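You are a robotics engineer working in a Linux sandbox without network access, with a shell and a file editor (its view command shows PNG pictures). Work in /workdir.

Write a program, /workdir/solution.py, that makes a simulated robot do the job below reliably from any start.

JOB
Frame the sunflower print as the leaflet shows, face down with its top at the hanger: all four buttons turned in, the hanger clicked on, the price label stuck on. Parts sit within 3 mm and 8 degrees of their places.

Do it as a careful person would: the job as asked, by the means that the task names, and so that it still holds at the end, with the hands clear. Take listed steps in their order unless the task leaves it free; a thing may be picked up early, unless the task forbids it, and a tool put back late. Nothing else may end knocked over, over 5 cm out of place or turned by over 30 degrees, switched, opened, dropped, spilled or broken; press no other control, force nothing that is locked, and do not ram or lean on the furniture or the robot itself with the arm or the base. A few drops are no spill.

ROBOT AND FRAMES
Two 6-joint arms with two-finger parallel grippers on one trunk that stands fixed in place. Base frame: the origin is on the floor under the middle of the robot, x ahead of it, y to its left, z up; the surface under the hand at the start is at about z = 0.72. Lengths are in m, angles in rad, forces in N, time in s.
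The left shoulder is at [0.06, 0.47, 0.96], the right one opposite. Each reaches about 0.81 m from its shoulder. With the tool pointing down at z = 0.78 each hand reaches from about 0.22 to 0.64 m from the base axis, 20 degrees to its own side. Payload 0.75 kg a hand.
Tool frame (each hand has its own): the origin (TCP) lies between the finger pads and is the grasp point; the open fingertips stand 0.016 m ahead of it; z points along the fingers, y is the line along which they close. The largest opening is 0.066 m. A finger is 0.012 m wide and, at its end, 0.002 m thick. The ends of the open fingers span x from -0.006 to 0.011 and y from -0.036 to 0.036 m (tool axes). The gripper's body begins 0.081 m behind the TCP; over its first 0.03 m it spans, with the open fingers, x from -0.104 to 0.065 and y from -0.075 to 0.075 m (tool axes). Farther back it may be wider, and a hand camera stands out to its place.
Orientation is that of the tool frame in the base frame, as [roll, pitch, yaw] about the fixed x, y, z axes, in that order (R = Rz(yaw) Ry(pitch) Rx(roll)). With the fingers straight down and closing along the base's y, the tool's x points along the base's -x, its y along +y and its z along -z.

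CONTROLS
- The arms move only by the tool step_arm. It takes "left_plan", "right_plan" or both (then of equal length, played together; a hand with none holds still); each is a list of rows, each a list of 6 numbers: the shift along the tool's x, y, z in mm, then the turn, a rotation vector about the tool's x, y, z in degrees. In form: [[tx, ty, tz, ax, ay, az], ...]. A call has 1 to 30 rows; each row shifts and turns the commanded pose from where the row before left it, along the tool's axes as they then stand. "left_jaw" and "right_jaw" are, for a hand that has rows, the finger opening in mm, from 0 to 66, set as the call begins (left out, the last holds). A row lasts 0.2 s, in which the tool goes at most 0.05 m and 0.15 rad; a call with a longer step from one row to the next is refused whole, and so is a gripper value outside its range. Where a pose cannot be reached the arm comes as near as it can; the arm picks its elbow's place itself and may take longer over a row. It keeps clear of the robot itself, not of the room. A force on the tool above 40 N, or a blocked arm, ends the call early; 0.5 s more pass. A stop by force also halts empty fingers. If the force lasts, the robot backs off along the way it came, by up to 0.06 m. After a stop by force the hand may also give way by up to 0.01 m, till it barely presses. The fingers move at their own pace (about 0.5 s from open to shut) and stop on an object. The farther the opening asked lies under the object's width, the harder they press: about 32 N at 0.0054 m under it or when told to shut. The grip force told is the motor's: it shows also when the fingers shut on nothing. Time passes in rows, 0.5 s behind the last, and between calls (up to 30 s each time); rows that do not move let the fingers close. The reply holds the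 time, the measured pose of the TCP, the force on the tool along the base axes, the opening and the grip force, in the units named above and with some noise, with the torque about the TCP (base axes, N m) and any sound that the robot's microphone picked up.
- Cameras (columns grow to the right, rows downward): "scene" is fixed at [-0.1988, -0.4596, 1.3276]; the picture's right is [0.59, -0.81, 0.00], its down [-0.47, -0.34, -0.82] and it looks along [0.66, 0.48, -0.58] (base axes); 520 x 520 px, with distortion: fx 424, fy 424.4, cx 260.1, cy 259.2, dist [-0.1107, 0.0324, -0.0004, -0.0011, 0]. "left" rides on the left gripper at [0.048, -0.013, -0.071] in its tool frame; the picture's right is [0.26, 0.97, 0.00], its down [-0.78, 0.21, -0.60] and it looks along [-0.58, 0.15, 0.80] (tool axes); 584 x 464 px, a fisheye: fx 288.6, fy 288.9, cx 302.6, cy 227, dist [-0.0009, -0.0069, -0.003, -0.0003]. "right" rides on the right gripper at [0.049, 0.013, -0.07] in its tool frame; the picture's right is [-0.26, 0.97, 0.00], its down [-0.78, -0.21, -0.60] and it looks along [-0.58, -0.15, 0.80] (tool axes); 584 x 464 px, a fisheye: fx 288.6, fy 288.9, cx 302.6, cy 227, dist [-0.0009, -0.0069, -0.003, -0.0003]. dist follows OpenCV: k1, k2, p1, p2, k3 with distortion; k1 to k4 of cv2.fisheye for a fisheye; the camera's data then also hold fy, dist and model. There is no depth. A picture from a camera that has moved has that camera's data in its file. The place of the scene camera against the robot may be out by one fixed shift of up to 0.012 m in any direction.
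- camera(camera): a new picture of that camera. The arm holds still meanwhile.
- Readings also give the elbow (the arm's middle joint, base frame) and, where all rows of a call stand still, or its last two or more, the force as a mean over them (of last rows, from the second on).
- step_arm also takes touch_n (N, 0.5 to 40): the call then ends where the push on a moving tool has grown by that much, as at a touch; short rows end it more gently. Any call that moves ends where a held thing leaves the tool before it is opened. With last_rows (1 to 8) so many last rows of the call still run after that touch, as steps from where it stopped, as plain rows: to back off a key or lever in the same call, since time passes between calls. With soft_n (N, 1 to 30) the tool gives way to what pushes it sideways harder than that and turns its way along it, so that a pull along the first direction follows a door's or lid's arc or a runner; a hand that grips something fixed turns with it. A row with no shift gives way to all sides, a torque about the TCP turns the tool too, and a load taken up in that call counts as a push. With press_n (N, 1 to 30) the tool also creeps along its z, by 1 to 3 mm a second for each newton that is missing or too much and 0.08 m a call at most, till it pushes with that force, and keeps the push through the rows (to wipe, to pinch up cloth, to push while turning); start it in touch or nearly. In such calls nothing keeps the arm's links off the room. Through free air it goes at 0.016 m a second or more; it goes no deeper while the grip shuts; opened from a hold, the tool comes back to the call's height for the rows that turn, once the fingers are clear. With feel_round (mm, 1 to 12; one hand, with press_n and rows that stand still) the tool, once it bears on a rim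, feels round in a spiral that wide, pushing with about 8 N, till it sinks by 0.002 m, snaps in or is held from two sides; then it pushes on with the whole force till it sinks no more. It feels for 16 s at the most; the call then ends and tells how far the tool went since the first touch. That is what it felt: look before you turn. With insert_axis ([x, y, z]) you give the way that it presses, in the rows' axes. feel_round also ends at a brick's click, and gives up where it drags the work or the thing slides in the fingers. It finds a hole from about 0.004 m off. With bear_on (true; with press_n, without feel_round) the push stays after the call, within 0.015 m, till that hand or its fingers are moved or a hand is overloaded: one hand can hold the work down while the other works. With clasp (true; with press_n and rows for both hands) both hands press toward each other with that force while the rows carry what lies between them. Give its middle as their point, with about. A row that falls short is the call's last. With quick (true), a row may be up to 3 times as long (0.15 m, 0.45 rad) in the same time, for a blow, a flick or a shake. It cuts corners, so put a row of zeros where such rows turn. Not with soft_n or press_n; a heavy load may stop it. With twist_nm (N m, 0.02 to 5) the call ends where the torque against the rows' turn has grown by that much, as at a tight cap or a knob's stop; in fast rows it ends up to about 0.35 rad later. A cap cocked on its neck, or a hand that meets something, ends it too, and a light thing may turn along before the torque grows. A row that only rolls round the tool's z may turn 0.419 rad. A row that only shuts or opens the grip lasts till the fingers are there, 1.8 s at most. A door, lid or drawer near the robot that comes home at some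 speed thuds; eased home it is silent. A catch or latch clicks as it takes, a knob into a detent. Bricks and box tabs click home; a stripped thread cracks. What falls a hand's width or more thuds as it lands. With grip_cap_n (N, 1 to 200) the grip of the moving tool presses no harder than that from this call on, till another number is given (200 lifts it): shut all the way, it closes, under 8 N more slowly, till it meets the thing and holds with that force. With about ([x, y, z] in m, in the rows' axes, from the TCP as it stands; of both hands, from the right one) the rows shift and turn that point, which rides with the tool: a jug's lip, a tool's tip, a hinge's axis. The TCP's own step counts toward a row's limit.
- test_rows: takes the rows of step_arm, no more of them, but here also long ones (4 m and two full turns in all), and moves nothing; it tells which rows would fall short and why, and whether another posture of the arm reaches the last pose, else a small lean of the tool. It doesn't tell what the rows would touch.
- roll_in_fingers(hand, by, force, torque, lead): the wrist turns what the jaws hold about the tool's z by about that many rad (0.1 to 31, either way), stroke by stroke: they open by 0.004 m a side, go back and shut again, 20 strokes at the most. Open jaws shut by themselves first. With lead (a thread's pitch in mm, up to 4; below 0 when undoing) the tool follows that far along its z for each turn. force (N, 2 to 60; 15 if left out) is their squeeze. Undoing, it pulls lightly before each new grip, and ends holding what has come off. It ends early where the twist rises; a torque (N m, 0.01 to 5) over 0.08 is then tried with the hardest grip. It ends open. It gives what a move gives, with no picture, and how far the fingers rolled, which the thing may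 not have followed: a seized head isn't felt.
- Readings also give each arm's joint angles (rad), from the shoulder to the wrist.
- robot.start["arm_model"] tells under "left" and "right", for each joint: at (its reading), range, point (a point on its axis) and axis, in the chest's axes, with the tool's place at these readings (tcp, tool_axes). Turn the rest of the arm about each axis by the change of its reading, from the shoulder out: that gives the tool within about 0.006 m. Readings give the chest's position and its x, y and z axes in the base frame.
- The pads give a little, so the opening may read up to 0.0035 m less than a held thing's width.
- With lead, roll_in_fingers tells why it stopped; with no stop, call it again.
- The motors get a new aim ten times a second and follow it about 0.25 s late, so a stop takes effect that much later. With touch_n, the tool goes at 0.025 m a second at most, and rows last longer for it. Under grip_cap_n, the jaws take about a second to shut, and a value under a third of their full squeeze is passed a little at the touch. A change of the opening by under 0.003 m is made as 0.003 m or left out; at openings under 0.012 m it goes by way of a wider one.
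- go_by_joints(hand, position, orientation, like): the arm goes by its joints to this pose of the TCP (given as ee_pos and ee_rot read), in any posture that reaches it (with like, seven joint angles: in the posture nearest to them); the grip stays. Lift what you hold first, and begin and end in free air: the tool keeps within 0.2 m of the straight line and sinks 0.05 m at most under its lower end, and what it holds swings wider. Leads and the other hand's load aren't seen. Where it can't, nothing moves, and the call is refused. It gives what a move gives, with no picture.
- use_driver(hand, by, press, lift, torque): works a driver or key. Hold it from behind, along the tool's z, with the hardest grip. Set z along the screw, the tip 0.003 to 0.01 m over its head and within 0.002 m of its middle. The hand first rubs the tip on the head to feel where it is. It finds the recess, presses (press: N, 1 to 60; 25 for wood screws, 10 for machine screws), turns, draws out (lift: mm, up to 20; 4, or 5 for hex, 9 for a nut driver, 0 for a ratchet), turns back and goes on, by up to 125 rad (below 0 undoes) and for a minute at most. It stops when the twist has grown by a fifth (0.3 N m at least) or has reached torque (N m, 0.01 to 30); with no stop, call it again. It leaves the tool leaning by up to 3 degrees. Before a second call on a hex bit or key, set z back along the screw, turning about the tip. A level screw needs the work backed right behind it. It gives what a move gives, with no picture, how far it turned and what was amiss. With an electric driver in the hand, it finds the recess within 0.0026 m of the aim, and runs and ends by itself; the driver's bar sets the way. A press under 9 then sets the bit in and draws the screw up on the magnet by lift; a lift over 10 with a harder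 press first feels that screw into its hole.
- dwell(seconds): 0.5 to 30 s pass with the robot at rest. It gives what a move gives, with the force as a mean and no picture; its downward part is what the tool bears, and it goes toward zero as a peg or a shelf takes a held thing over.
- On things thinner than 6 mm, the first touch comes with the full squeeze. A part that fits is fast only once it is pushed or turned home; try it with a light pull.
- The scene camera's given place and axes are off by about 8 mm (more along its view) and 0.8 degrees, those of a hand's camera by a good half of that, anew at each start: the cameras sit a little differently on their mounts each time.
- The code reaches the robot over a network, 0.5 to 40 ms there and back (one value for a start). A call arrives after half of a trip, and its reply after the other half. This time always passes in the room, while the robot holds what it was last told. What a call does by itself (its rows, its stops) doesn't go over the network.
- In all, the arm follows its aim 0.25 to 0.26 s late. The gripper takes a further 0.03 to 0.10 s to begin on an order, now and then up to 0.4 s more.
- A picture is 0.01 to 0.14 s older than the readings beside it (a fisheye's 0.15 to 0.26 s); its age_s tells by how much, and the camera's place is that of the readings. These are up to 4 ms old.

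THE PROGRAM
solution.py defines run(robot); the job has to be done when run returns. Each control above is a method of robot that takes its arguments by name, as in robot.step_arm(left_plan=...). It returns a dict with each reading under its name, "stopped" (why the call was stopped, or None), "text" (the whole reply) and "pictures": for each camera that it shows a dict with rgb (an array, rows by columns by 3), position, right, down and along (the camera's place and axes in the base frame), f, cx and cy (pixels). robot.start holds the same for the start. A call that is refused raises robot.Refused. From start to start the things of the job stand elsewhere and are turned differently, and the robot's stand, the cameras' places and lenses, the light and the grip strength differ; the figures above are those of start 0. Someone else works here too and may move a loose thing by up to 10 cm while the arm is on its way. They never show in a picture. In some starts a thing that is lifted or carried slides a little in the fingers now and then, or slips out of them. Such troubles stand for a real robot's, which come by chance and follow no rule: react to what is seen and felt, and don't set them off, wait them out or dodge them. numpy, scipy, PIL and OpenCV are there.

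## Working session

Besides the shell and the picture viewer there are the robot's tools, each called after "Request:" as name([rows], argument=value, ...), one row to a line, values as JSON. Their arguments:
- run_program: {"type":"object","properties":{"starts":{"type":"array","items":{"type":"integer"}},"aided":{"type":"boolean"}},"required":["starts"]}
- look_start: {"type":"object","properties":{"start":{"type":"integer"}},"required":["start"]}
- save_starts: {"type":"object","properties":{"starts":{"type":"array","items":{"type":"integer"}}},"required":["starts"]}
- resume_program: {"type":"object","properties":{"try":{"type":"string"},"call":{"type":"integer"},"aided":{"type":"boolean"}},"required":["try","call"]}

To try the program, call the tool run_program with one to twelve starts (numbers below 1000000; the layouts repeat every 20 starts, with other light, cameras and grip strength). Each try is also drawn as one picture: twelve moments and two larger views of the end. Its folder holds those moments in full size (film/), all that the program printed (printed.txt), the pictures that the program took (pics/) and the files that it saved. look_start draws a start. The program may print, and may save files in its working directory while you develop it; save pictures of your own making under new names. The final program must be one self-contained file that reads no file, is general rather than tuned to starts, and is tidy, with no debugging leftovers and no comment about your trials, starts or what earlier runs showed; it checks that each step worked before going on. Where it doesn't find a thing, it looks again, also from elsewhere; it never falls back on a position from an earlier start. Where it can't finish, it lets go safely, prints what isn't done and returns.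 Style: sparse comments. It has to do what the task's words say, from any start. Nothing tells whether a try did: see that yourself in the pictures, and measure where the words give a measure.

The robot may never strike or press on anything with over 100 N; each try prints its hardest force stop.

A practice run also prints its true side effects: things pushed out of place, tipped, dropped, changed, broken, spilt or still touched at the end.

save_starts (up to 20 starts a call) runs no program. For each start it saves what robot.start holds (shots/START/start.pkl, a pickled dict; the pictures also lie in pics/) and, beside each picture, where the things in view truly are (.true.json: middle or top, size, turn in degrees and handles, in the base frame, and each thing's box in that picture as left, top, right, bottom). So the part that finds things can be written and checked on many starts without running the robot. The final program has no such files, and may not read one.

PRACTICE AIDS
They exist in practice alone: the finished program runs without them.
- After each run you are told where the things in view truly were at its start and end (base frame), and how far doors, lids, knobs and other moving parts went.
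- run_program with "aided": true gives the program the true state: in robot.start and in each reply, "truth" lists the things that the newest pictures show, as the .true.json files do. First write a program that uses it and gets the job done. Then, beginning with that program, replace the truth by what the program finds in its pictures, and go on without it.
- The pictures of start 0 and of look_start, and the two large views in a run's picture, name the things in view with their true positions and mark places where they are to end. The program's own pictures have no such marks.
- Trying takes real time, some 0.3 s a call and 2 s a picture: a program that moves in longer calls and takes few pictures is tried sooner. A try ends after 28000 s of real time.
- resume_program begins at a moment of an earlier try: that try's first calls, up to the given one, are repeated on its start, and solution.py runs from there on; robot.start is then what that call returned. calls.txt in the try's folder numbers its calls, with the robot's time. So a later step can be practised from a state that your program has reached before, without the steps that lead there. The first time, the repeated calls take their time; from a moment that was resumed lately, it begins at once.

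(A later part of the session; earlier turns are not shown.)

View /workdir/v/a.png

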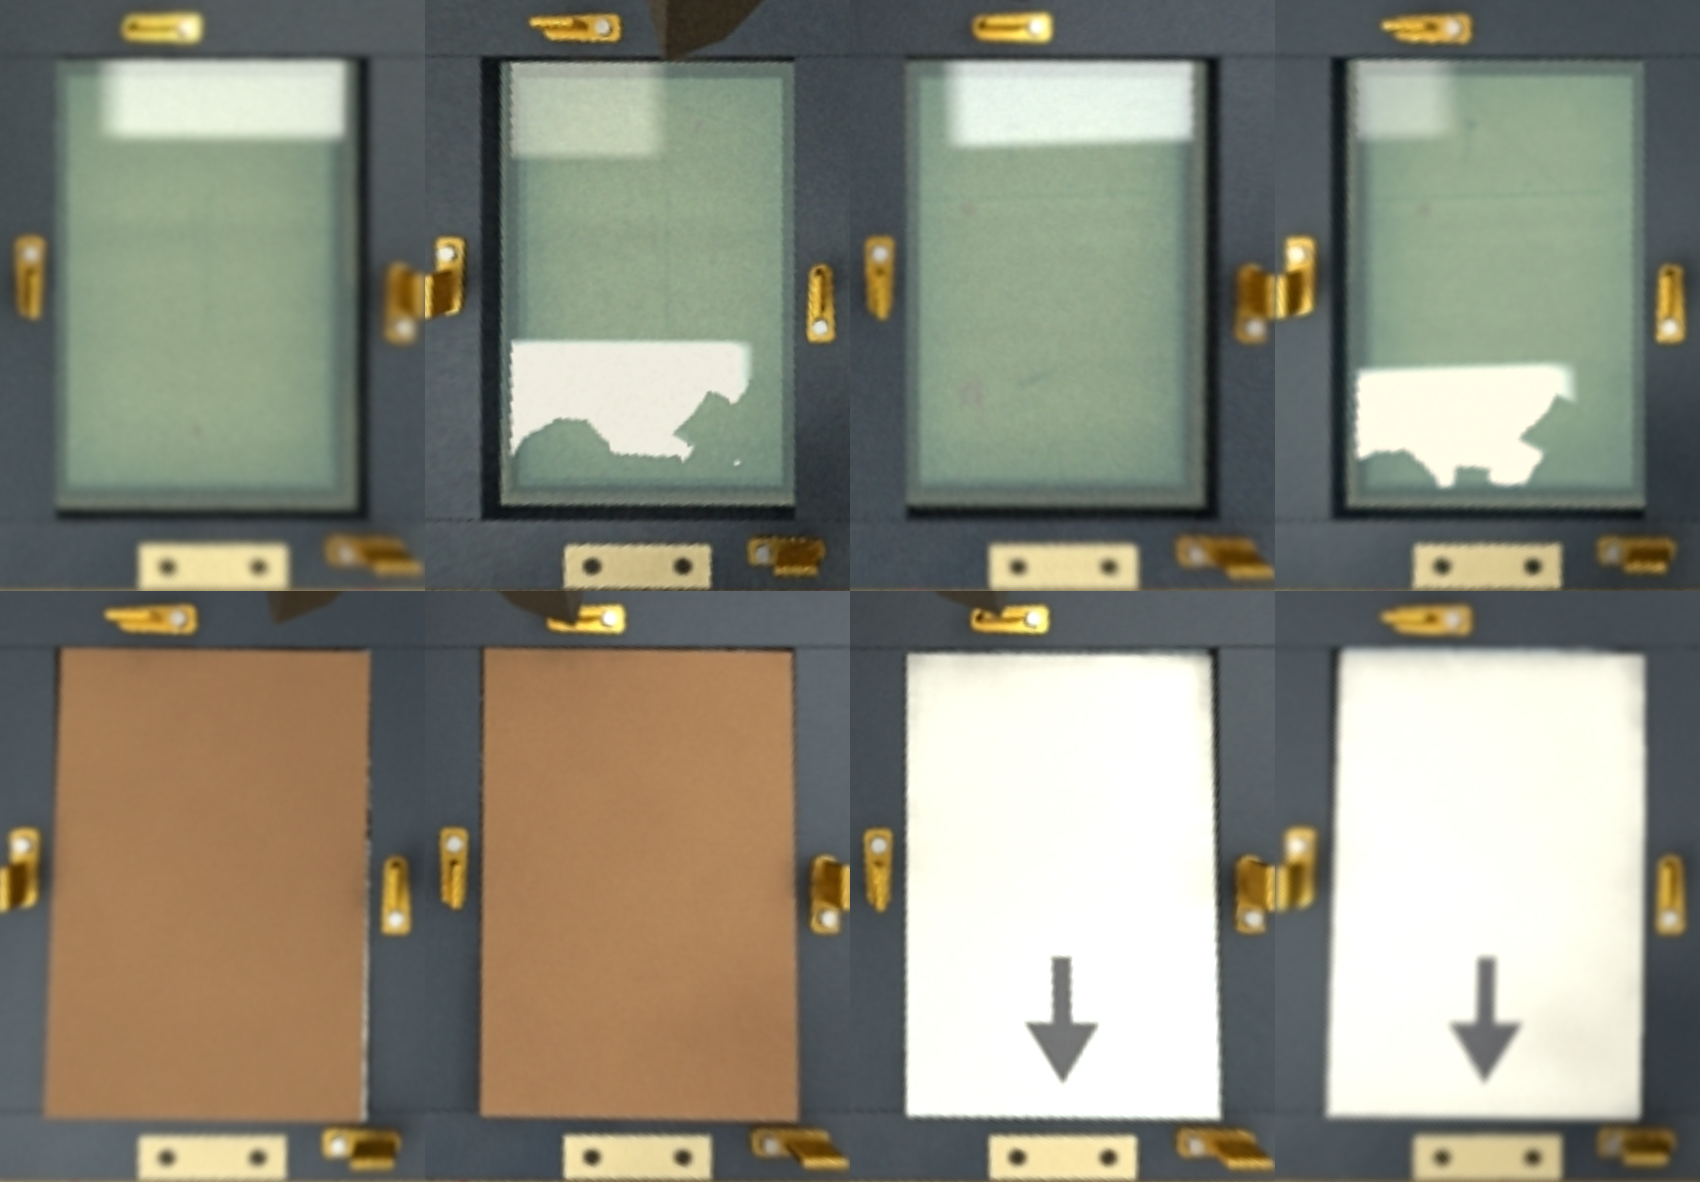

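```bash
cd /workdir && cat build.sh notes.sh && wc -l src/*.py dev/*.py && cat src/a_geom.py src/b_arm.py
```

```text
#!/bin/bash
# build.sh [experiment]
cd /workdir
if [ -n "$1" ]; then cat src/[a-y]*.py dev/dbg.py dev/$1.py > solution.py; else cat src/[a-z]*.py > solution.py; fi
python -m py_compile solution.py
#!/bin/bash
R=$(ls -d /workdir/runs/* | tail -${1:-1} | head -1); echo $R; cat $R/notes.txt | grep -v -e 'sight ' -e calibrated -e 'dumped [kl]' | sed "s/'centre': //; s/'foot_top_z': //; s/np.float64//g; s/  */ /g"; tail -4 $R/printed.txt
  123 src/a_geom.py
  291 src/b_arm.py
  250 src/c_vision.py
  182 src/d_things.py
  116 src/e_job.py
  188 src/f_sheets.py
   94 dev/base.py
   34 dev/cam.py
   86 dev/dbg.py
   23 dev/e1.py
   38 dev/e2.py
   21 dev/e3.py
   22 dev/e4.py
   48 dev/edge.py
    9 dev/s1.py
   14 dev/s2.py
   21 dev/s3.py
   14 dev/s4.py
   18 dev/s5.py
   11 dev/s6.py
   18 dev/s7.py
 1621 total
"""Frame the sunflower print with two arms, guided by the cameras on their hands."""
import itertools

import cv2
import numpy as np
from scipy.sparse.csgraph import dijkstra
from scipy.spatial import cKDTree
from scipy.spatial.transform import Rotation

MM = 0.001
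DEG = np.pi / 180
TABLE = 0.72
X, Y, Z = np.eye(3)


class Trouble(Exception):
    """A step did not go as it should."""


# ---------------------------------------------------------------- geometry

def length(v):
    return np.linalg.norm(v, axis=-1)


def unit(v):
    v = np.asarray(v, float)
    return v / (length(v)[..., None] + 1e-12)


def pose(R=np.eye(3), p=(0, 0, 0)):
    T = np.eye(4)
    T[:3, :3], T[:3, 3] = R, p
    return T


def shift(x=0.0, y=0.0, z=0.0):
    return pose(p=(x, y, z))


def turn(vector):
    return pose(Rotation.from_rotvec(vector).as_matrix())


def flat(x, y, yaw, z=TABLE):
    return shift(x, y, z) @ turn(Z * yaw)


def yaw_of(T):
    return np.arctan2(T[1, 0], T[0, 0])


def wrap(angle):
    return (angle + np.pi) % (2 * np.pi) - np.pi


def facing(z, y, p=(0, 0, 0)):
    z = unit(z)
    x = unit(np.cross(y, z))
    return pose(np.c_[x, np.cross(z, x), z], p)


def heading(azimuth, elevation):
    return np.array([np.cos(azimuth) * np.cos(elevation), np.sin(azimuth) * np.cos(elevation), np.sin(elevation)])


def inv(T):
    return pose(T[:3, :3].T, -T[:3, :3].T @ T[:3, 3])


def apply(T, P):
    return np.asarray(P, float) @ T[:3, :3].T + T[:3, 3]


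def nudge(T, step):
    return T @ shift(*step[:3]) @ turn(step[3:])


def change(A, B):
    D = inv(A) @ B
    return np.r_[D[:3, 3], Rotation.from_matrix(D[:3, :3]).as_rotvec()]


def about(point, vector):
    return shift(*point) @ turn(vector) @ shift(*-np.asarray(point))


def adjoint(T):
    R = T[:3, :3]
    return np.block([[R, np.cross(T[:3, 3], R.T).T], [np.zeros((3, 3)), R]])


def spin(axis, angle):
    i, j = (axis + 1) % 3, (axis + 2) % 3
    R = np.zeros(np.shape(angle) + (3, 3))
    R[..., axis, axis] = 1
    R[..., i, i] = R[..., j, j] = np.cos(angle)
    R[..., j, i], R[..., i, j] = np.sin(angle), -np.sin(angle)
    return R


def slab(near, far):
    """Corners of a solid between two sections (z, x0, x1, y0, y1) given in mm."""
    return MM * np.array([[[(x, y, s[0]) for y in s[3:5]] for x in s[1:3]] for s in (near, far)])


def block(x0, x1, y0, y1, z0, z1):
    return slab((z0, x0, x1, y0, y1), (z1, x0, x1, y0, y1))


def skin(solid, step):
    """Points spread over the surface of a solid."""
    counts = [int(np.ceil(length(np.diff(solid, axis=k)).max() / step)) + 1 for k in range(3)]
    weights = [np.linspace((1, 0), (0, 1), n) for n in counts]
    points = np.einsum('ia,jb,kc,abcx->ijkx', *weights, solid)
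    outer = np.ones(counts, bool)
    outer[1:-1, 1:-1, 1:-1] = False
    return points[outer]


def outside(solid, P):
    """How far points lie outside an upright block."""
    return np.maximum(solid[0, 0, 0] - P, P - solid[1, 1, 1]).max(-1)


# ---------------------------------------------------------------- the arms

UPPER, CRANK, FORE, HAND = np.hypot(0.3, 0.06), np.arctan2(0.06, 0.3), 0.3, 0.2
LOWEST = np.array([-2.0, -1.7, 0.45, -2.98, 0.25, -2.98])
HIGHEST = np.array([2.0, 1.15, 2.95, 2.98, 2.12, 2.98])
EFFORT = np.array([1.0, 1.0, 1.0, 0.5, 0.5, 0.3])
PULSE_GAIN = np.array([0.4, 0.8, 0.5, 0.35, 0.35, 0.35])
PULSE_FLOOR = np.array([1.2, 1.3, 1.5, 0.4, 0.4, 0.4])
OPEN = 66 * MM
TIP = MM * np.array([4.0, 0.0, 16.0])

FINGER = [(16, -1.5, 9.5, 0, 2), (-26, -17, 17, 3, 20), (-55, -26, 33, 6, 31), (-81, -26, 33, 6, 42)]
PALM = [block(-32, 32, -75, 75, -115, -81), block(-104, 0, -28, 28, -150, -81),
        block(0, 66, -38, 38, -140, -72), block(-35, 35, -40, 40, -215, -115)]
FOREARM = block(-32, 32, -42, 42, -30, 300)
BLINKERS = [block(-26, 12, 31, 75, -40, 17), block(-26, 12, -75, -31, -40, 17)]
PEDESTAL = block(-75, 75, -75, 75, -240, 40)


def hand_solids(gap):
    finger = [slab(a, b) + Y * gap / 2 for a, b in zip(FINGER, FINGER[1:])]
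    return finger + [part * (1, -1, 1) for part in finger] + PALM


def links(shoulder, q):
    """Place and axes of forearm and hand, for one set of joint angles or for many."""
    q = np.moveaxis(np.asarray(q), -1, 0)
    base = spin(2, q[0])
    elbow = shoulder + UPPER * (base @ spin(1, q[1] + CRANK))[..., 2]
    fore = base @ spin(1, q[1] + q[2])
    hand = fore @ spin(2, q[3]) @ spin(1, q[4]) @ spin(2, q[5])
    return fore, elbow, hand, elbow + FORE * fore[..., 2] + HAND * hand[..., 2]


def forward(shoulder, q):
    return pose(*links(shoulder, q)[2:])


def backward(shoulder, T):
    w = T[:3, 3] - HAND * T[:3, 2] - shoulder
    bend = np.arccos(np.clip((w @ w - UPPER ** 2 - FORE ** 2) / (2 * UPPER * FORE), -1, 1))
    lean = np.arctan2(np.hypot(w[0], w[1]), w[2]) - np.arctan2(FORE * np.sin(bend), UPPER + FORE * np.cos(bend))
    swing = np.arctan2(w[1], w[0])
    M = (spin(2, swing) @ spin(1, lean + bend)).T @ T[:3, :3]
    return np.array([swing, lean - CRANK, bend + CRANK, np.arctan2(M[1, 2], M[0, 2]),
                     np.arccos(np.clip(M[2, 2], -1, 1)), np.arctan2(M[2, 1], -M[2, 0])])


def leeway(q):
    return np.minimum(q - LOWEST, HIGHEST - q).min(-1)


class Arm:
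    """One arm. Poses are those of the real fingers: the readings corrected by what the camera has shown."""

    def __init__(self, robot, side, things):
        self.robot, self.side, self.things = robot, side, things
        self.sign = 1 if side == 'left' else -1
        self.shoulder = np.array([0.06, 0.47 * self.sign, 0.96])
        self.offset, self.fingers = np.zeros(6), np.eye(4)
        self.bias, self.floor = np.zeros(6), np.zeros((2, 6))
        self.other = self.load = self.outline = None
        self.gain = np.ones(3)
        self.jaw = OPEN
        self.read(robot.start)
        self.lens = inv(self.told) @ camera_pose(robot.start['pictures'][side])
        self.mount = self.lens.copy()
        self.aim = self.told

    def read(self, reply):
        side = self.side
        self.told = pose(Rotation.from_euler('xyz', reply[side + '_ee_rot']).as_matrix(), reply[side + '_ee_pos'])
        self.raw = backward(self.shoulder, self.told)
        self.gap = reply[side + '_finger_gap']
        self.force = np.array(reply.get(side + '_mean force', reply[side + '_ft_force']))

    @property
    def q(self):
        return self.raw + self.offset

    @property
    def pose(self):
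        return self.at(self.q)

    def at(self, q):
        return forward(self.shoulder, q) @ self.fingers

    def joints(self, T):
        return backward(self.shoulder, T @ inv(self.fingers))

    def solids(self):
        fore, elbow = links(self.shoulder, self.q)[:2]
        return [apply(self.pose, part) for part in hand_solids(self.gap)] + [apply(pose(fore, elbow), FOREARM)]

    def clearance(self, Q, skip=(), jaw=None, load=None):
        """Least distance of arm and load from the room and the other arm, for each set of joint angles."""
        fore, elbow, hand, tcp = links(self.shoulder, np.atleast_2d(Q))
        local = [skin(part, 0.025) for part in hand_solids(self.jaw if jaw is None else jaw)]
        thing, grip = load or self.load or (None, None)
        if thing:
            local += [apply(grip, skin(part, 0.025)) for part in thing.solids]
        local = apply(self.fingers, np.concatenate(local))
        P = np.concatenate([local @ hand.transpose(0, 2, 1) + tcp[:, None],
                            skin(FOREARM, 0.05) @ fore.transpose(0, 2, 1) + elbow[:, None]], 1).astype(np.float32)
        room = P[..., 2].min(1) - TABLE
        blocks = [(t.pose, part) for t in self.things if t.known and t is not thing and t not in skip
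                  for part in t.bulk]
        blocks += [(pose(p=arm.shoulder), PEDESTAL) for arm in (self, self.other)]
        for T, part in blocks:
            room = np.minimum(room, outside(part, apply(inv(T), P)).min(1))
        rival = cKDTree(np.concatenate([skin(part, 0.025) for part in self.other.solids()]))
        return np.minimum(room, rival.query(P, distance_upper_bound=0.08)[0].min(1) - 0.015)

    def sync(self):
        """Make the commanded pose a known one."""
        T = self.told
        self.hear(self.robot.go_by_joints(hand=self.side, position=T[:3, 3].tolist(),
                                          orientation=Rotation.from_matrix(T[:3, :3]).as_euler('xyz').tolist()))
        self.aim = T

    def hear(self, reply):
        self.read(reply)
        self.other.read(reply)

    def play(self, aims, jaw=None, **options):
        """Send joint aims as rows. Tells whether all of them ran."""
        self.jaw = self.jaw if jaw is None else jaw
        rows, poses = [], [self.aim]
        for q in aims:
            last = poses[-1]
            whole = change(last, forward(self.shoulder, q - self.offset))
            parts = int(max(length(whole[:3]) / 0.048, length(whole[3:]) / 0.145)) + 1
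            poses += [nudge(last, whole * (k + 1) / parts) for k in range(parts)]
        for a, b in zip(poses, poses[1:]):
            rows.append((change(a, b) / np.repeat([MM, DEG], 3)).tolist())
        for k in range(0, len(rows), 30):
            reply = self.robot.step_arm(**{self.side + '_plan': rows[k:k + 30], self.side + '_jaw': self.jaw / MM},
                                        **options)
            self.hear(reply)
            self.aim = poses[min(k + 30, len(rows))]
            if reply['stopped']:
                self.aim = self.told
                return False
        return True

    def drag(self, q):
        """How far the joints sag past their aims at these angles, and how far friction holds them back."""
        fore, _, hand, tcp = links(np.zeros(3), q)
        reach, lever = length((tcp - 0.1 * hand[:, 2])[:2]), np.cross(hand[:, 2], -Z)
        sag = [-1.4, 60 * reach - 2, 3, 10 * lever @ fore[:, 2], 6 * lever @ fore @ spin(2, q[3])[:, 1], 0]
        return MM * np.array(sag) + self.bias, MM * np.array([2.5, 7 + 28 * reach, 6.8, 1.8, 3.3, 2.5])

    def follow(self, path, jaw=None, free=True, **options):
        """Run through joint angles, each aim led by the friction that the joint has to overcome."""
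        path = np.array([self.q] + list(path))
        ahead = path[np.minimum(np.arange(1, len(path)) + 1, len(path) - 1)]
        behind = path[np.maximum(np.arange(1, len(path)) - 3, 0)]
        lead = np.tanh((ahead - behind) / (3 * MM))
        sag, friction = np.moveaxis([self.drag(q) for q in path[1:]], 1, 0)
        aims = path[1:] - sag + friction * lead
        done = self.play(list(aims) + [aims[-1], path[-1] - sag[-1]], jaw, **options)
        if done and free:
            self.bias += 0.4 * np.clip(self.q - path[-1], -0.012, 0.012) * np.abs(lead[-1])
        return done

    def line(self, goal, step=0.01, jaw=None, start=None, **options):
        start = self.pose if start is None else start
        whole = change(start, goal)
        n = int(max(length(whole[:3]), 0.15 * length(whole[3:])) / step) + 1
        return self.through([nudge(start, whole * (k + 1) / n) for k in range(n)], jaw, **options)

    def through(self, poses, jaw=None, **options):
        path = np.array([self.joints(T) for T in poses])
        if leeway(path).min() < -0.07 or np.abs(np.diff([self.q, *path], axis=0)).max() > 0.6:
            raise Trouble('the %s arm cannot follow that line' % self.side)
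        return self.follow(path, jaw, **options)

    def grip(self, jaw, rows=3):
        self.play([self.q - self.drag(self.q)[0]] * rows, jaw)

    def settle(self, goal, point=TIP, within=0.5 * MM, tries=8):
        """Work a point of the hand onto its place by short pulses, which move a sticking joint a little."""
        for _ in range(tries):
            q, here = self.q, apply(self.pose, point)
            miss = apply(goal, point) - here
            wrist = (self.joints(goal) - q)[3:]
            wrist[np.abs(wrist) < 6 * MM] = 0
            if length(miss) < within and not wrist.any():
                break
            J = np.array([apply(self.at(q + 1e-4 * e), point) - here for e in np.eye(6)]).T / 1e-4
            want = np.r_[np.linalg.solve(J[:, :3], miss - J[:, 3:] @ wrist), wrist]
            step = np.clip(want, -0.02, 0.02) * (np.abs(want) * length(J.T) > within / 2.5)
            step[3:] = np.clip(wrist, -0.02, 0.02)
            way, (sag, friction) = ((step > 0).astype(int), np.arange(6)), self.drag(q)
            pulse = np.sign(step) * np.maximum(PULSE_FLOOR * friction + self.floor[way], 0) + step / PULSE_GAIN
            self.play([q - sag + pulse, q - sag + step])
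            short = np.abs(step) - (self.q - q) * np.sign(step)
            self.floor[way] = np.clip(self.floor[way] + np.clip(0.5 * short / PULSE_GAIN, -0.004, 0.004), -0.012, 0.012)
        return length(apply(goal, point) - apply(self.pose, point))

    def route(self, goal, margin, skip=()):
        """Corners of a free way in joint space, from a roadmap whose edges are checked on demand."""
        ends = np.array([self.q, goal])
        slack = np.maximum(margin - self.clearance(ends, skip) + 2 * MM, 0)

        def free(a, b):
            Q = np.linspace(a, b, int(length((b - a) * EFFORT) / 0.03) + 3)
            near = np.exp(-length((Q[:, None] - ends) * EFFORT) / 0.15) @ slack
            return (self.clearance(Q, skip) > margin - near).all()

        if free(*ends):
            return ends
        random = np.random.default_rng(0)
        for spread in (0.25, 0.5, 0.9):
            mix = random.uniform(size=(150, 1))
            nodes = mix * ends[0] + (1 - mix) * ends[1] + random.normal(size=(150, 6)) * spread
            nodes = nodes[leeway(nodes) > 0]
            nodes = np.r_[ends, nodes[self.clearance(nodes, skip) > margin + 0.01]]
            cost = length((nodes[:, None] - nodes) * EFFORT) + 0.1
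            cost[0, 1] = cost[1, 0] = np.inf
            sound = set()
            for _ in range(120):
                far, before = dijkstra(cost, indices=1, return_predecessors=True)
                if np.isinf(far[0]):
                    break
                way = [0]
                while way[-1] != 1:
                    way.append(before[way[-1]])
                for a, b in zip(way, way[1:]):
                    if (a, b) not in sound and not free(nodes[a], nodes[b]):
                        cost[a, b] = cost[b, a] = np.inf
                        break
                    sound.add((a, b))
                else:
                    return nodes[way]
        raise Trouble('no free way for the %s arm' % self.side)

    def travel(self, goal, jaw=None, margin=0.02, skip=()):
        self.jaw = self.jaw if jaw is None else jaw
        corners = self.route(goal, margin, skip)
        path, pace = [], 0.07 if self.load else 0.1
        for a, b in zip(corners, corners[1:]):
            n = int(length((b - a) * np.maximum(EFFORT, 0.8)) / pace * 1.25) + 2
            s = np.arange(1, n + 1) / n
            path += list(a + (s - 0.1 * np.sin(2 * np.pi * s))[:, None] * (b - a))
        if not self.follow(path):
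            raise Trouble('the %s arm was stopped on its way' % self.side)

    def ease(self, poses, skip=(), jaw=None, load=None, margin=0.008):
        """How comfortably the arm passes through these poses; below zero if it cannot."""
        Q = np.array([self.joints(T) for T in poses])
        spare = leeway(Q).min()
        if spare < 0 or np.abs(np.diff(Q, axis=0)).max(initial=0) > 1.5:
            return -1.0
        room = self.clearance(Q, skip, jaw, load).min() - margin
        return min(spare, 0.5) + 15 * min(room, 0.02) if room > 0 else room

    def look(self):
        return View(self, self.robot.camera(camera=self.side)['pictures'][self.side])

    def vantage(self, points, azimuth, elevation, distance, roll=None, skip=(), margin=0.02):
        """Joint angles from which the camera has a free view of some points, as nearly from that direction as can be."""
        camera = inv(self.fingers) @ self.mount
        sight = inv(facing(SIGHT, Y, camera[:3, 3]))
        points = np.atleast_2d(points)
        middle, wanted, now = points.mean(0), heading(azimuth, elevation), self.q
        rival = cKDTree(np.concatenate([skin(part, 0.025) for part in self.other.solids()]))
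        options = []
        for da, de, far in itertools.product((0, -20, 20, -45, 45, -80, 80), (0, -12, 12, -25), (1, 1.25, 1.6)):
            way = heading(azimuth + da * DEG, elevation + de * DEG)
            eye = middle + way * distance * far
            if rival.query(np.linspace(eye, middle + 0.04 * way, 12))[0].min() < 0.02:
                continue
            for angle in np.arange(0, 360, 30) * DEG:
                T = facing(-way, heading(angle, 0), eye) @ sight
                q = self.joints(T)
                if leeway(q) > 0:
                    rays = unit(apply(inv(T @ camera), points))
                    hidden = shadowed(apply(inv(T), points), camera[:3, 3], BLINKERS)
                    hidden |= (rays[:, 2] < 0.6) | (np.abs(rays[:, 1]) > 0.65)
                    cost = 2.5 * length(way - wanted) + 1.5 * (far - 1) + 3 * max(0.25 - leeway(q), 0) + 4 * hidden.mean()
                    cost += 0.15 * length((q - now) * EFFORT) + (0 if roll is None else 0.3 * abs(q[5] - roll))
                    options.append((cost, q))
        Q = np.array([q for _, q in sorted(options, key=lambda option: option[0])])
        for k in range(0, len(Q), 40):
            free = self.clearance(Q[k:k + 40], skip) > margin
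            if free.any():
                return Q[k + free.argmax()]
        raise Trouble('the %s camera finds no place to look from' % self.side)
```

```bash
cd /workdir && cat src/c_vision.py src/d_things.py
```

```text
# ---------------------------------------------------------------- seeing

WOOD = np.array([225.0, 188.0, 120.0])
SIGHT = unit((-0.24, 0.0, 1.0))
FINGER_LINES = MM * np.array([[(8.9, 0.01, 16.2), (-1.1, -0.21, 15.75)], [(-0.77, -0.35, 17.7), (-23.0, 5.83, -43.3)],
                              [(16.64, 20.18, -26.3), (7.74, 1.19, 17.7)]])


def camera_pose(picture):
    u, _, v = np.linalg.svd(np.c_[picture['right'], picture['down'], picture['along']])
    return pose(u @ v, picture['position'])


def sample(image, uv):
    flat_uv = uv.reshape(-1, uv.shape[-2], 2).astype(np.float32)
    out = cv2.remap(image, flat_uv, None, cv2.INTER_LINEAR, borderMode=cv2.BORDER_REPLICATE)
    return out.reshape(uv.shape[:-1] + image.shape[2:])


def ramp(value, low, high):
    return np.clip((value - low) / (high - low), 0, 1)


def strung(a, b, step=3 * MM, trim=0.04):
    """Points along an edge, and its direction at each."""
    s = np.linspace(trim, 1 - trim, max(int(length(b - a) / step), 3))[:, None]
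    return a + s * (b - a), np.tile(unit(b - a), (len(s), 1))


def shadowed(P, eye, solids):
    """Which points are hidden from the eye by upright blocks."""
    low, high = (np.array([part[k, k, k] for part in solids]) for k in (0, 1))
    ray = np.where(np.abs(eye - P) < 1e-9, 1e-9, eye - P)[:, None]
    a, b = (low + 2e-4 - P[:, None]) / ray, (high - 2e-4 - P[:, None]) / ray
    enter, leave = np.minimum(a, b).max(2), np.maximum(a, b).min(2)
    return ((leave > np.maximum(enter, 0)) & (enter < 1)).any(1)


class View:
    """A picture from a hand's fisheye camera, with its colours set by those of the table."""

    def __init__(self, arm, picture):
        self.arm = arm
        self.focal = np.array([picture['f'], picture.get('fy', picture['f'])])
        self.centre = np.array([picture['cx'], picture['cy']])
        self.bend = np.r_[picture['dist'][3::-1], 1.0]
        self.raw = backward(arm.shoulder, camera_pose(picture) @ inv(arm.lens))
        self.gap = arm.gap
        self.rival = arm.other.solids()
        self.rgb = np.asarray(picture['rgb'], np.float32)
        self.place()
        smooth = cv2.GaussianBlur(self.rgb, (0, 0), 2)
        r, g, b = np.moveaxis(smooth, -1, 0)
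        wood = self.free & (r > g) & (g > 0.7 * r) & (b < 0.8 * g) & (b > 0.35 * g) & (g > 90)
        if wood.sum() > 5000:
            arm.gain = WOOD / np.median(smooth[wood], axis=0)
        self.rgb *= arm.gain.astype(np.float32)

    def place(self):
        arm = self.arm
        q = self.raw + arm.offset
        self.pose = forward(arm.shoulder, q) @ arm.mount
        rows, columns = self.rgb.shape[:2]
        mask = np.zeros((rows, columns), np.uint8)
        cv2.circle(mask, (columns // 2, rows // 2), columns // 2, 1, -1)
        mask[:4] = mask[-4:] = mask[:, :4] = mask[:, -4:] = 0
        own = [apply(arm.at(q), part) for part in hand_solids(self.gap)[:6]]
        for part in own + self.rival:
            P = apply(inv(self.pose), skin(part, 0.01))
            P = P[P[:, 2] > 0.2 * length(P)]
            if len(P) > 3:
                cv2.fillConvexPoly(mask, cv2.convexHull(self.pixels(P).round().astype(np.int32)), 0)
        self.free = cv2.erode(mask, np.ones((5, 5), np.uint8)) > 0

    def colours(self):
        """Brightness relative to the table, and the logarithms of red and blue over green."""
        r, g, b = np.moveaxis(cv2.GaussianBlur(self.rgb, (0, 0), 1) + 4, -1, 0)
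        return g / WOOD[1], np.log(r / g), np.log(b / g)

    def pixels(self, P):
        side = np.hypot(P[..., 0], P[..., 1]) + 1e-12
        angle = np.arctan2(side, P[..., 2])
        radius = angle * np.polyval(self.bend, np.minimum(angle ** 2, 2.5))
        return P[..., :2] * (radius / side)[..., None] * self.focal + self.centre

    def project(self, P):
        return self.pixels(apply(inv(self.pose), P))

    def sees(self, uv):
        return sample(self.free.astype(np.float32), uv) > 0.99

    def crossings(self, image, P, D, sign, reach):
        """Find the edges near the camera-frame points P, running along D, that brighten to the side given by sign."""
        uv = self.pixels(P)
        along = unit(self.pixels(P + D * MM) - uv)
        across = along[:, ::-1] * (1, -1)
        s = np.arange(-reach - 1.5, reach + 1.6, 0.5)
        line = uv[:, None] + s[:, None] * across[:, None]
        profile = sum(sample(image, line + k * along[:, None]) for k in (-1.2, 0, 1.2)) / 3
        rise = (profile[:, 4:] - profile[:, :-4]) * sign[:, None]
        peak = (rise[:, 1:-1] >= rise[:, :-2]) & (rise[:, 1:-1] > rise[:, 2:])
        worth = peak * np.sqrt(np.maximum(rise[:, 1:-1], 0)) * (1 - 0.4 * (s[3:-3] / reach) ** 2)
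        row, k = np.arange(len(uv)), worth.argmax(1)
        a, b, c = rise[row, k], rise[row, k + 1], rise[row, k + 2]
        at = s[k + 3] + 0.25 * np.clip((a - c) / np.minimum(a - 2 * b + c, -1e-6), -1, 1)
        return uv, across, at, b * (worth[row, k] > 0)

    def equations(self, image, T, P, D, sign, reach, faint):
        """Normal equations for a step of the camera-frame pose T toward the edges seen, and the share that fits."""
        C = apply(T, P)
        uv, across, at, rise = self.crossings(image, C, D @ T[:3, :3].T, sign, reach)
        slope = np.stack([((self.pixels(C + 1e-5 * e) - uv) * across).sum(1) for e in T[:3, :3].T], 1) / 1e-5
        J = np.c_[slope, np.cross(P, slope)]
        weight = ramp(rise, faint, 4 * faint) / (1 + (at / max(reach / 4, 0.5)) ** 2)
        return J.T @ (J * weight[:, None]), J.T @ (at * weight), (rise > faint) & (np.abs(at) < 1)

    def clues(self, thing, reach, blockers=()):
        T = inv(self.pose) @ thing.pose
        eye = inv(T)[:3, 3]
        P, D, sign = thing.edges(eye)
        if not len(P):
            return np.zeros((6, 6)), np.zeros(6), np.zeros(0, bool)
        keep = ~shadowed(P, eye, thing.solids) & self.sees(self.pixels(apply(T, P)))
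        for other in blockers:
            if other is not thing:
                B = inv(other.pose) @ thing.pose
                keep &= ~shadowed(apply(B, P), apply(B, eye), other.solids)
        if keep.sum() < 6:
            return np.zeros((6, 6)), np.zeros(6), np.zeros(0, bool)
        image = self.rgb @ np.float32(thing.shade(eye))
        return self.equations(image, T, P[keep], D[keep], sign[keep], reach, thing.faint)


def fit(thing, views, spread, reaches=(6, 4, 3, 2, 2), blockers=()):
    """Move the thing's pose onto its edges in the views. Returns the share of them that are seen where they belong."""
    start, prior = thing.pose, np.diag(np.asarray(spread, float) ** -2)
    for reach in np.repeat(reaches, 2):
        A, b, hits = zip(*(view.clues(thing, reach, blockers) for view in views))
        thing.firmness = sum(A) + prior
        thing.pose = nudge(thing.pose, np.linalg.solve(thing.firmness, sum(b) - prior @ change(start, thing.pose)))
    hits = np.concatenate(hits)
    return hits.sum() / max(len(hits), thing.least)


def fit_together(things, spreads, own, other, reaches=(10, 6, 4, 3, 2, 1.5)):
    """Fit things in the views of both hands. The other hand's camera is placed by what it sees."""
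    n, origin = len(things), things[0].pose
    starts, eye, drift = [thing.pose for thing in things], other.pose, np.zeros(6)
    prior = np.diag(np.concatenate([*spreads, np.repeat([3 * MM, 0.01], 3)]) ** -2)
    for reach in np.repeat(reaches, 2):
        A, hits = prior.copy(), [[] for _ in things]
        b = -prior @ np.concatenate([change(T, thing.pose) for T, thing in zip(starts, things)] + [drift])
        for (k, thing), view in itertools.product(enumerate(things), (own, other)):
            J = np.eye(6, 6 * n + 6, 6 * k)
            J[:, -6:] = adjoint(inv(thing.pose) @ origin) * (view is other)
            firmness, pull, hit = view.clues(thing, reach, things)
            A, b = A + J.T @ firmness @ J, b + J.T @ pull
            hits[k].extend(hit)
        steps = np.linalg.solve(A, b).reshape(-1, 6)
        for thing, step in zip(things, steps):
            thing.pose = nudge(thing.pose, step)
        drift += steps[-1]
        other.pose = origin @ inv(nudge(origin, drift)) @ eye
    return [sum(hit) / max(len(hit), thing.least) for hit, thing in zip(hits, things)]


def search(thing, views, centre, radius, yaws, grid=3 * MM, seen=0.25):
    """Best place on the table for the thing's pattern of coloured marks, and how well it scores from 0 to 1."""
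    P, weight = thing.marks()
    border = int(length(P[:, :2]).max() / grid) + 2
    nx, ny = (2 * int(r / grid) + 1 for r in np.broadcast_to(radius, 2))
    xs, ys = (c + grid * (np.arange(n + 2 * border) - border - n // 2) for c, n in zip(centre, (nx, ny)))
    tints = [np.dstack([thing.tint(view.colours()) * view.free, view.free]).astype(np.float32) for view in views]
    layers = {}
    for z in set(P[:, 2]):
        plane = np.stack(np.broadcast_arrays(xs[:, None], ys, TABLE + z), -1)
        layers[z] = sum(sample(tint, view.project(plane)) for tint, view in zip(tints, views))
    best = (-1.0, None)
    for yaw in yaws:
        cells = np.rint(apply(turn(Z * yaw), P)[:, :2] / grid).astype(int) + border
        sums = np.zeros((2, nx, ny, 2), np.float32)
        for (i, j), z, w in zip(cells, P[:, 2], weight):
            sums[int(w < 0)] += abs(w) * layers[z][i:i + nx, j:j + ny]
        enough = seen * len(views) * np.array([weight[weight > 0].sum(), -weight[weight < 0].sum()])
        share = sums[..., 0] / np.maximum(sums[..., 1], enough[:, None, None])
        score = cv2.GaussianBlur(share[0] - share[1], (3, 3), 0)
        i, j = np.unravel_index(score.argmax(), score.shape)
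        if score[i, j] > best[0]:
            best = (score[i, j], flat(xs[i + border], ys[j + border], yaw))
    return best


def finger_mount(arm, views):
    """Where the camera sits relative to the fingers, from their outline in the mean of several pictures."""
    view = views[-1]
    image = 16 * np.sqrt(np.mean([v.rgb.mean(2) for v in views], axis=0))
    lines = [strung(*((line + Y * view.gap / 2) * (1, s, 1)), step=1.5 * MM) + (-s,)
             for s in (1, -1) for line in FINGER_LINES]
    P, D = (np.concatenate([line[k] for line in lines]) for k in (0, 1))
    sign = np.concatenate([[line[2]] * len(line[0]) for line in lines])
    start = inv(shift(-2 * MM, 0, 2 * MM) @ arm.lens)
    steps = MM * np.array(list(itertools.product(np.arange(-10.5, 11, 1.5), range(-11, 12), np.arange(-10.5, 11, 1.5))))
    C = apply(start, P[::3] + steps[:, None])
    uv = view.pixels(C)
    across = unit(view.pixels(C + D[::3] @ start[:3, :3].T * MM) - uv)[..., ::-1] * (1, -1) * sign[::3, None]
    smooth = cv2.GaussianBlur(image, (0, 0), 1.5)
    contrast = np.sqrt(np.maximum(sample(smooth, uv + 2.5 * across) - sample(smooth, uv - 2.5 * across), 0))
    T = start @ shift(*steps[contrast.mean(1).argmax()])
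    prior = np.diag(np.repeat([5 * MM, 0.1 * DEG], 3) ** -2)
    for reach in (6, 6, 4, 3, 2, 2):
        A, b, hits = view.equations(image, T, P, D, sign, reach, 6)
        T = nudge(T, np.linalg.solve(A + prior, b - prior @ change(start, T)))
    return inv(T), hits.mean()


def calibrate(arms, sightings, places):
    """Joint offsets, camera mounts and the frame's places that best explain the sightings of the frame."""
    spread = np.r_[[0.02] * 6, [5 * MM] * 3, [5 * MM] * 3]
    spread = np.r_[spread, spread, np.tile([0.1, 0.1, 0.3], len(places))]
    slack = np.diag(np.repeat([0.4 * MM, 1.5 * MM], 3) ** 2)
    roots = [np.linalg.cholesky(np.linalg.inv(slack + np.linalg.inv(firmness))).T for *_, firmness in sightings]

    def unpack(x):
        return ({arm: (x[12 * k:12 * k + 6], nudge(arm.lens, x[12 * k + 6:12 * k + 12])) for k, arm in enumerate(arms)},
                [T @ flat(*step, z=0) for T, step in zip(places, x[24:].reshape(-1, 3))])

    def errors(x):
        model, frames = unpack(x)
        out = [root @ change(seen, inv(forward(arm.shoulder, raw + model[arm][0]) @ model[arm][1]) @ frames[k])
               for root, (arm, raw, k, seen, _) in zip(roots, sightings)]
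        for arm in arms:
            if arm.outline is not None:
                out.append(change(np.eye(4), model[arm][1] @ inv(arm.outline)) / np.repeat([1 * MM, 6 * MM], 3))
        return np.array(out)

    x = np.zeros(len(spread))
    for k in range(6):
        e = errors(x)
        J = np.stack([(errors(x + 1e-6 * d) - e) / 1e-6 for d in np.eye(len(x))], -1)
        weight = 1 / np.sqrt(1 + (length(e)[:, None] / 5) ** 2 * (k > 1))
        J, e = (J * weight[..., None]).reshape(-1, len(x)), (e * weight).ravel()
        x -= np.linalg.solve(J.T @ J + np.diag(spread ** -2), J.T @ e + x * spread ** -2)
    model, frames = unpack(x)
    for arm in arms:
        arm.offset, arm.mount = model[arm]
        if arm.outline is not None:
            arm.fingers = arm.mount @ inv(arm.outline)
    return frames, length(errors(x))


# ---------------------------------------------------------------- the things

def corners(width, height, z, y=0.0):
    return MM * np.array([(sx * width / 2, y + sy * height / 2, z) for sx, sy in ((-1, -1), (1, -1), (1, 1), (-1, 1))])


def outline(points, step=3 * MM):
    """Points and directions round a polygon, which runs anticlockwise when seen from above."""
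    P, D = zip(*(strung(a, b, step) for a, b in zip(points, np.roll(points, -1, axis=0))))
    return np.concatenate(P), np.concatenate(D)


def ring(outer, inner, z0, z1):
    (W, H), (w, h) = np.array(outer) / 2, np.array(inner) / 2
    return [block(-W, -w, -H, H, z0, z1), block(w, W, -H, H, z0, z1),
            block(-W, W, -H, -h, z0, z1), block(-W, W, h, H, z0, z1)]


def pattern(inside, around):
    inside, around = np.concatenate(inside), np.concatenate(around)
    return np.r_[inside, around].round(4), np.r_[np.ones(len(inside)), -np.ones(len(around))]


class Thing:
    """Something on the table: its pose, the blocks it is made of, and how it shows in a picture."""
    contrast, faint, least = (-1 / 3,) * 3, 8, 40

    def __init__(self, name, solids, T=None):
        self.name, self.solids, self.bulk = name, solids, solids
        self.pose, self.known = T, T is not None

    @property
    def centre(self):
        return self.pose[:3, 3]

    def stand(self, T):
        self.pose, self.known = T, True

    def shade(self, eye):
        """Weights of red, green and blue that make it brighter than what is around it."""
        return self.contrast


class Frame(Thing):
    OUTER, REBATE, WINDOW, TOP, LIP = (150.9, 201.0), (103.3, 153.15), (92.0, 141.9), 16.0, 5.7
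    least = 300
    PLATE = corners(48.3, 14.25, 16.2, -91.6)

    def __init__(self):
        Thing.__init__(self, 'frame', ring(self.OUTER, self.REBATE, 0, self.TOP)
                       + ring(self.OUTER, self.WINDOW, 0, self.LIP))
        self.bulk = [block(-76, 76, -101, 101, 0, 28)]
        self.filled = []

    def edges(self, eye):
        rims = [(corners(*self.OUTER, self.TOP), 0.2, -1, 0, 1), (corners(*self.OUTER, 0), 0, 1, -2, 0),
                (self.PLATE, 0, -1, 0, -1)]
        rims.append((corners(*self.REBATE, self.TOP), 0.0, -1, -0.2 - 0.1 * len(self.filled), 1))
        if not self.filled:
            rims += [(corners(*self.WINDOW, self.LIP), 0.0, -1, -0.7, 1), (corners(*self.WINDOW, 0), 0, -1, 0, -1)]
        found = []
        for points, above, outer_sign, below, inner_sign in rims:
            P, D = outline(points)
            outward = (unit(eye - P) * np.cross(D, Z)).sum(1)
            sign = outer_sign * (outward > above) + inner_sign * (outward <= below)
            found.append(np.c_[P, D, sign][sign != 0])
        found = np.concatenate(found)
        return found[:, :3], found[:, 3:6], found[:, 6]

    def tint(self, colours):
        bright, red, blue = colours
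        return ramp(bright, 0.68, 0.55) * ramp(blue - red, -0.3, -0.15)

    def marks(self):
        rail = outline(corners(127, 177, self.TOP), 0.008)[0]
        plate = (np.abs(rail[:, 0]) < 0.024) & (rail[:, 1] < 0)
        return pattern([rail[~plate]], [rail[plate], rail[plate], outline(corners(180, 230, self.TOP), 0.016)[0],
                                        outline(corners(66, 116, self.TOP), 0.01)[0]])


class Sheet(Thing):
    """Glass, mat, print or backing: x across, y toward the top, z out of the face."""
    SIZE = (102.0, 152.0)
    UPRIGHT = shift(z=82 * MM) @ turn(X * np.pi / 2)

    def __init__(self, name, thickness, contrast, tint, window=None):
        half = thickness / 2
        Thing.__init__(self, name, ring(self.SIZE, window, -half, half) if window else [block(-51, 51, -76, 76, -half, half)])
        self.thickness, self.contrast, self.tint, self.window = thickness * MM, contrast, tint, window
        self.holder = Thing(name + ' holder', [block(-62, 62, -34, 34, 0, 22)])
        self.least, self.faint = 180 if window else 100, 5

    def stand(self, T):
        self.pose, self.holder.pose = T @ self.UPRIGHT, T
        self.known = self.holder.known = True

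    def edges(self, eye):
        P, D = outline(corners(*self.SIZE, 0))
        if self.window:
            inner = outline(corners(*self.window, 0)[::-1])
            P, D = np.r_[P, inner[0]], np.r_[D, inner[1]]
        beside = ((eye - P) * np.cross(D, Z)).sum(1) > 0
        up, clear = np.sign(eye[2]), np.abs(unit(eye - P)[:, 2]) > 0.3
        P = P + np.outer(np.where(beside, -up, up) * self.thickness / 2, Z)
        return P[clear], D[clear], np.full(clear.sum(), up)

    def marks(self):
        def standing(xs, zs):
            return MM * np.array([(x, 0, z) for x in xs for z in zs])
        heights = (45, 70, 95, 120, 150)
        inside = [standing((-43, 43), heights), standing((-22, 0, 22), (150,))]
        around = [standing((-60, 60), heights), standing((-40, -13, 13, 40), (168,))]
        (around if self.window else inside).append(standing((-22, 22), (45, 70, 95, 120)))
        return pattern(inside, around)


class Print(Sheet):
    """Its face shows a picture within a white border."""

    def shade(self, eye):
        return (-1, 1, 0) if eye[2] > 0 else self.contrast

    def edges(self, eye):
        if eye[2] < 0:
            return Sheet.edges(self, eye)
        P, D = outline(corners(94, 144, 1))
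        clear = unit(eye - P)[:, 2] > 0.3
        return P[clear], D[clear], np.ones(clear.sum())


def glass_tint(colours):
    bright, red, blue = colours
    return ramp(red + 0.4 * blue, -0.07, -0.12) * ramp(blue, -0.08, -0.16) * ramp(blue, -0.75, -0.6) * ramp(bright, 0.4, 0.5)


def mat_tint(colours):
    bright, red, blue = colours
    return ramp(bright, 0.55, 0.68) * ramp(abs(red + 0.02), 0.14, 0.08) * ramp(abs(blue + 0.05), 0.16, 0.1)


def print_tint(colours):
    bright, red, blue = colours
    return ramp(bright, 0.2, 0.4) * np.maximum(ramp(red, -0.15, -0.25) * ramp(blue, -0.15, -0.05), ramp(blue, -0.8, -1.0))


def backing_tint(colours):
    bright, red, blue = colours
    return ramp(bright, 0.72, 0.6) * ramp(red, 0.22, 0.29) * ramp(blue, -0.75, -0.6)


class Feeder(Thing):
    """The label's feeder; the label lies on it, with its lower end past the front."""
    HEIGHT = 75.0

    def __init__(self):
        Thing.__init__(self, 'label feeder', [block(-60, 60, -59, 59, 0, self.HEIGHT)])

    def tint(self, colours):
        bright, red, blue = colours
        return ramp(bright, 0.6, 0.8) * ramp(blue, -0.22, -0.14)

    def marks(self):
        return pattern([outline(corners(40, 65, self.HEIGHT, -45), 0.008)[0]],
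                       [outline(corners(62, 87, self.HEIGHT, -45), 0.008)[0]])


class Leaflet(Thing):
    def __init__(self):
        Thing.__init__(self, 'leaflet', [block(-210, 210, -97 + 0.5 * z, 97, 0, z + 34) for z in range(0, 265, 33)])

    def tint(self, colours):
        bright, red, blue = colours
        return ramp(bright, 0.6, 0.75) * ramp(abs(red - 0.04), 0.1, 0.06) * ramp(abs(blue + 0.13), 0.14, 0.08)

    def marks(self):
        def face(xs, zs):
            return MM * np.array([(x, 0.5 * z - 97, z) for x in xs for z in zs])
        across = np.linspace(-200, 200, 15)
        return pattern([face(across, (8, 60, 120)), face((-200, 200), (30, 90, 150))],
                       [face(across, (0,)) - 0.012 * Y, face((-224, 224), (8, 30, 60, 90, 120, 150))])
```

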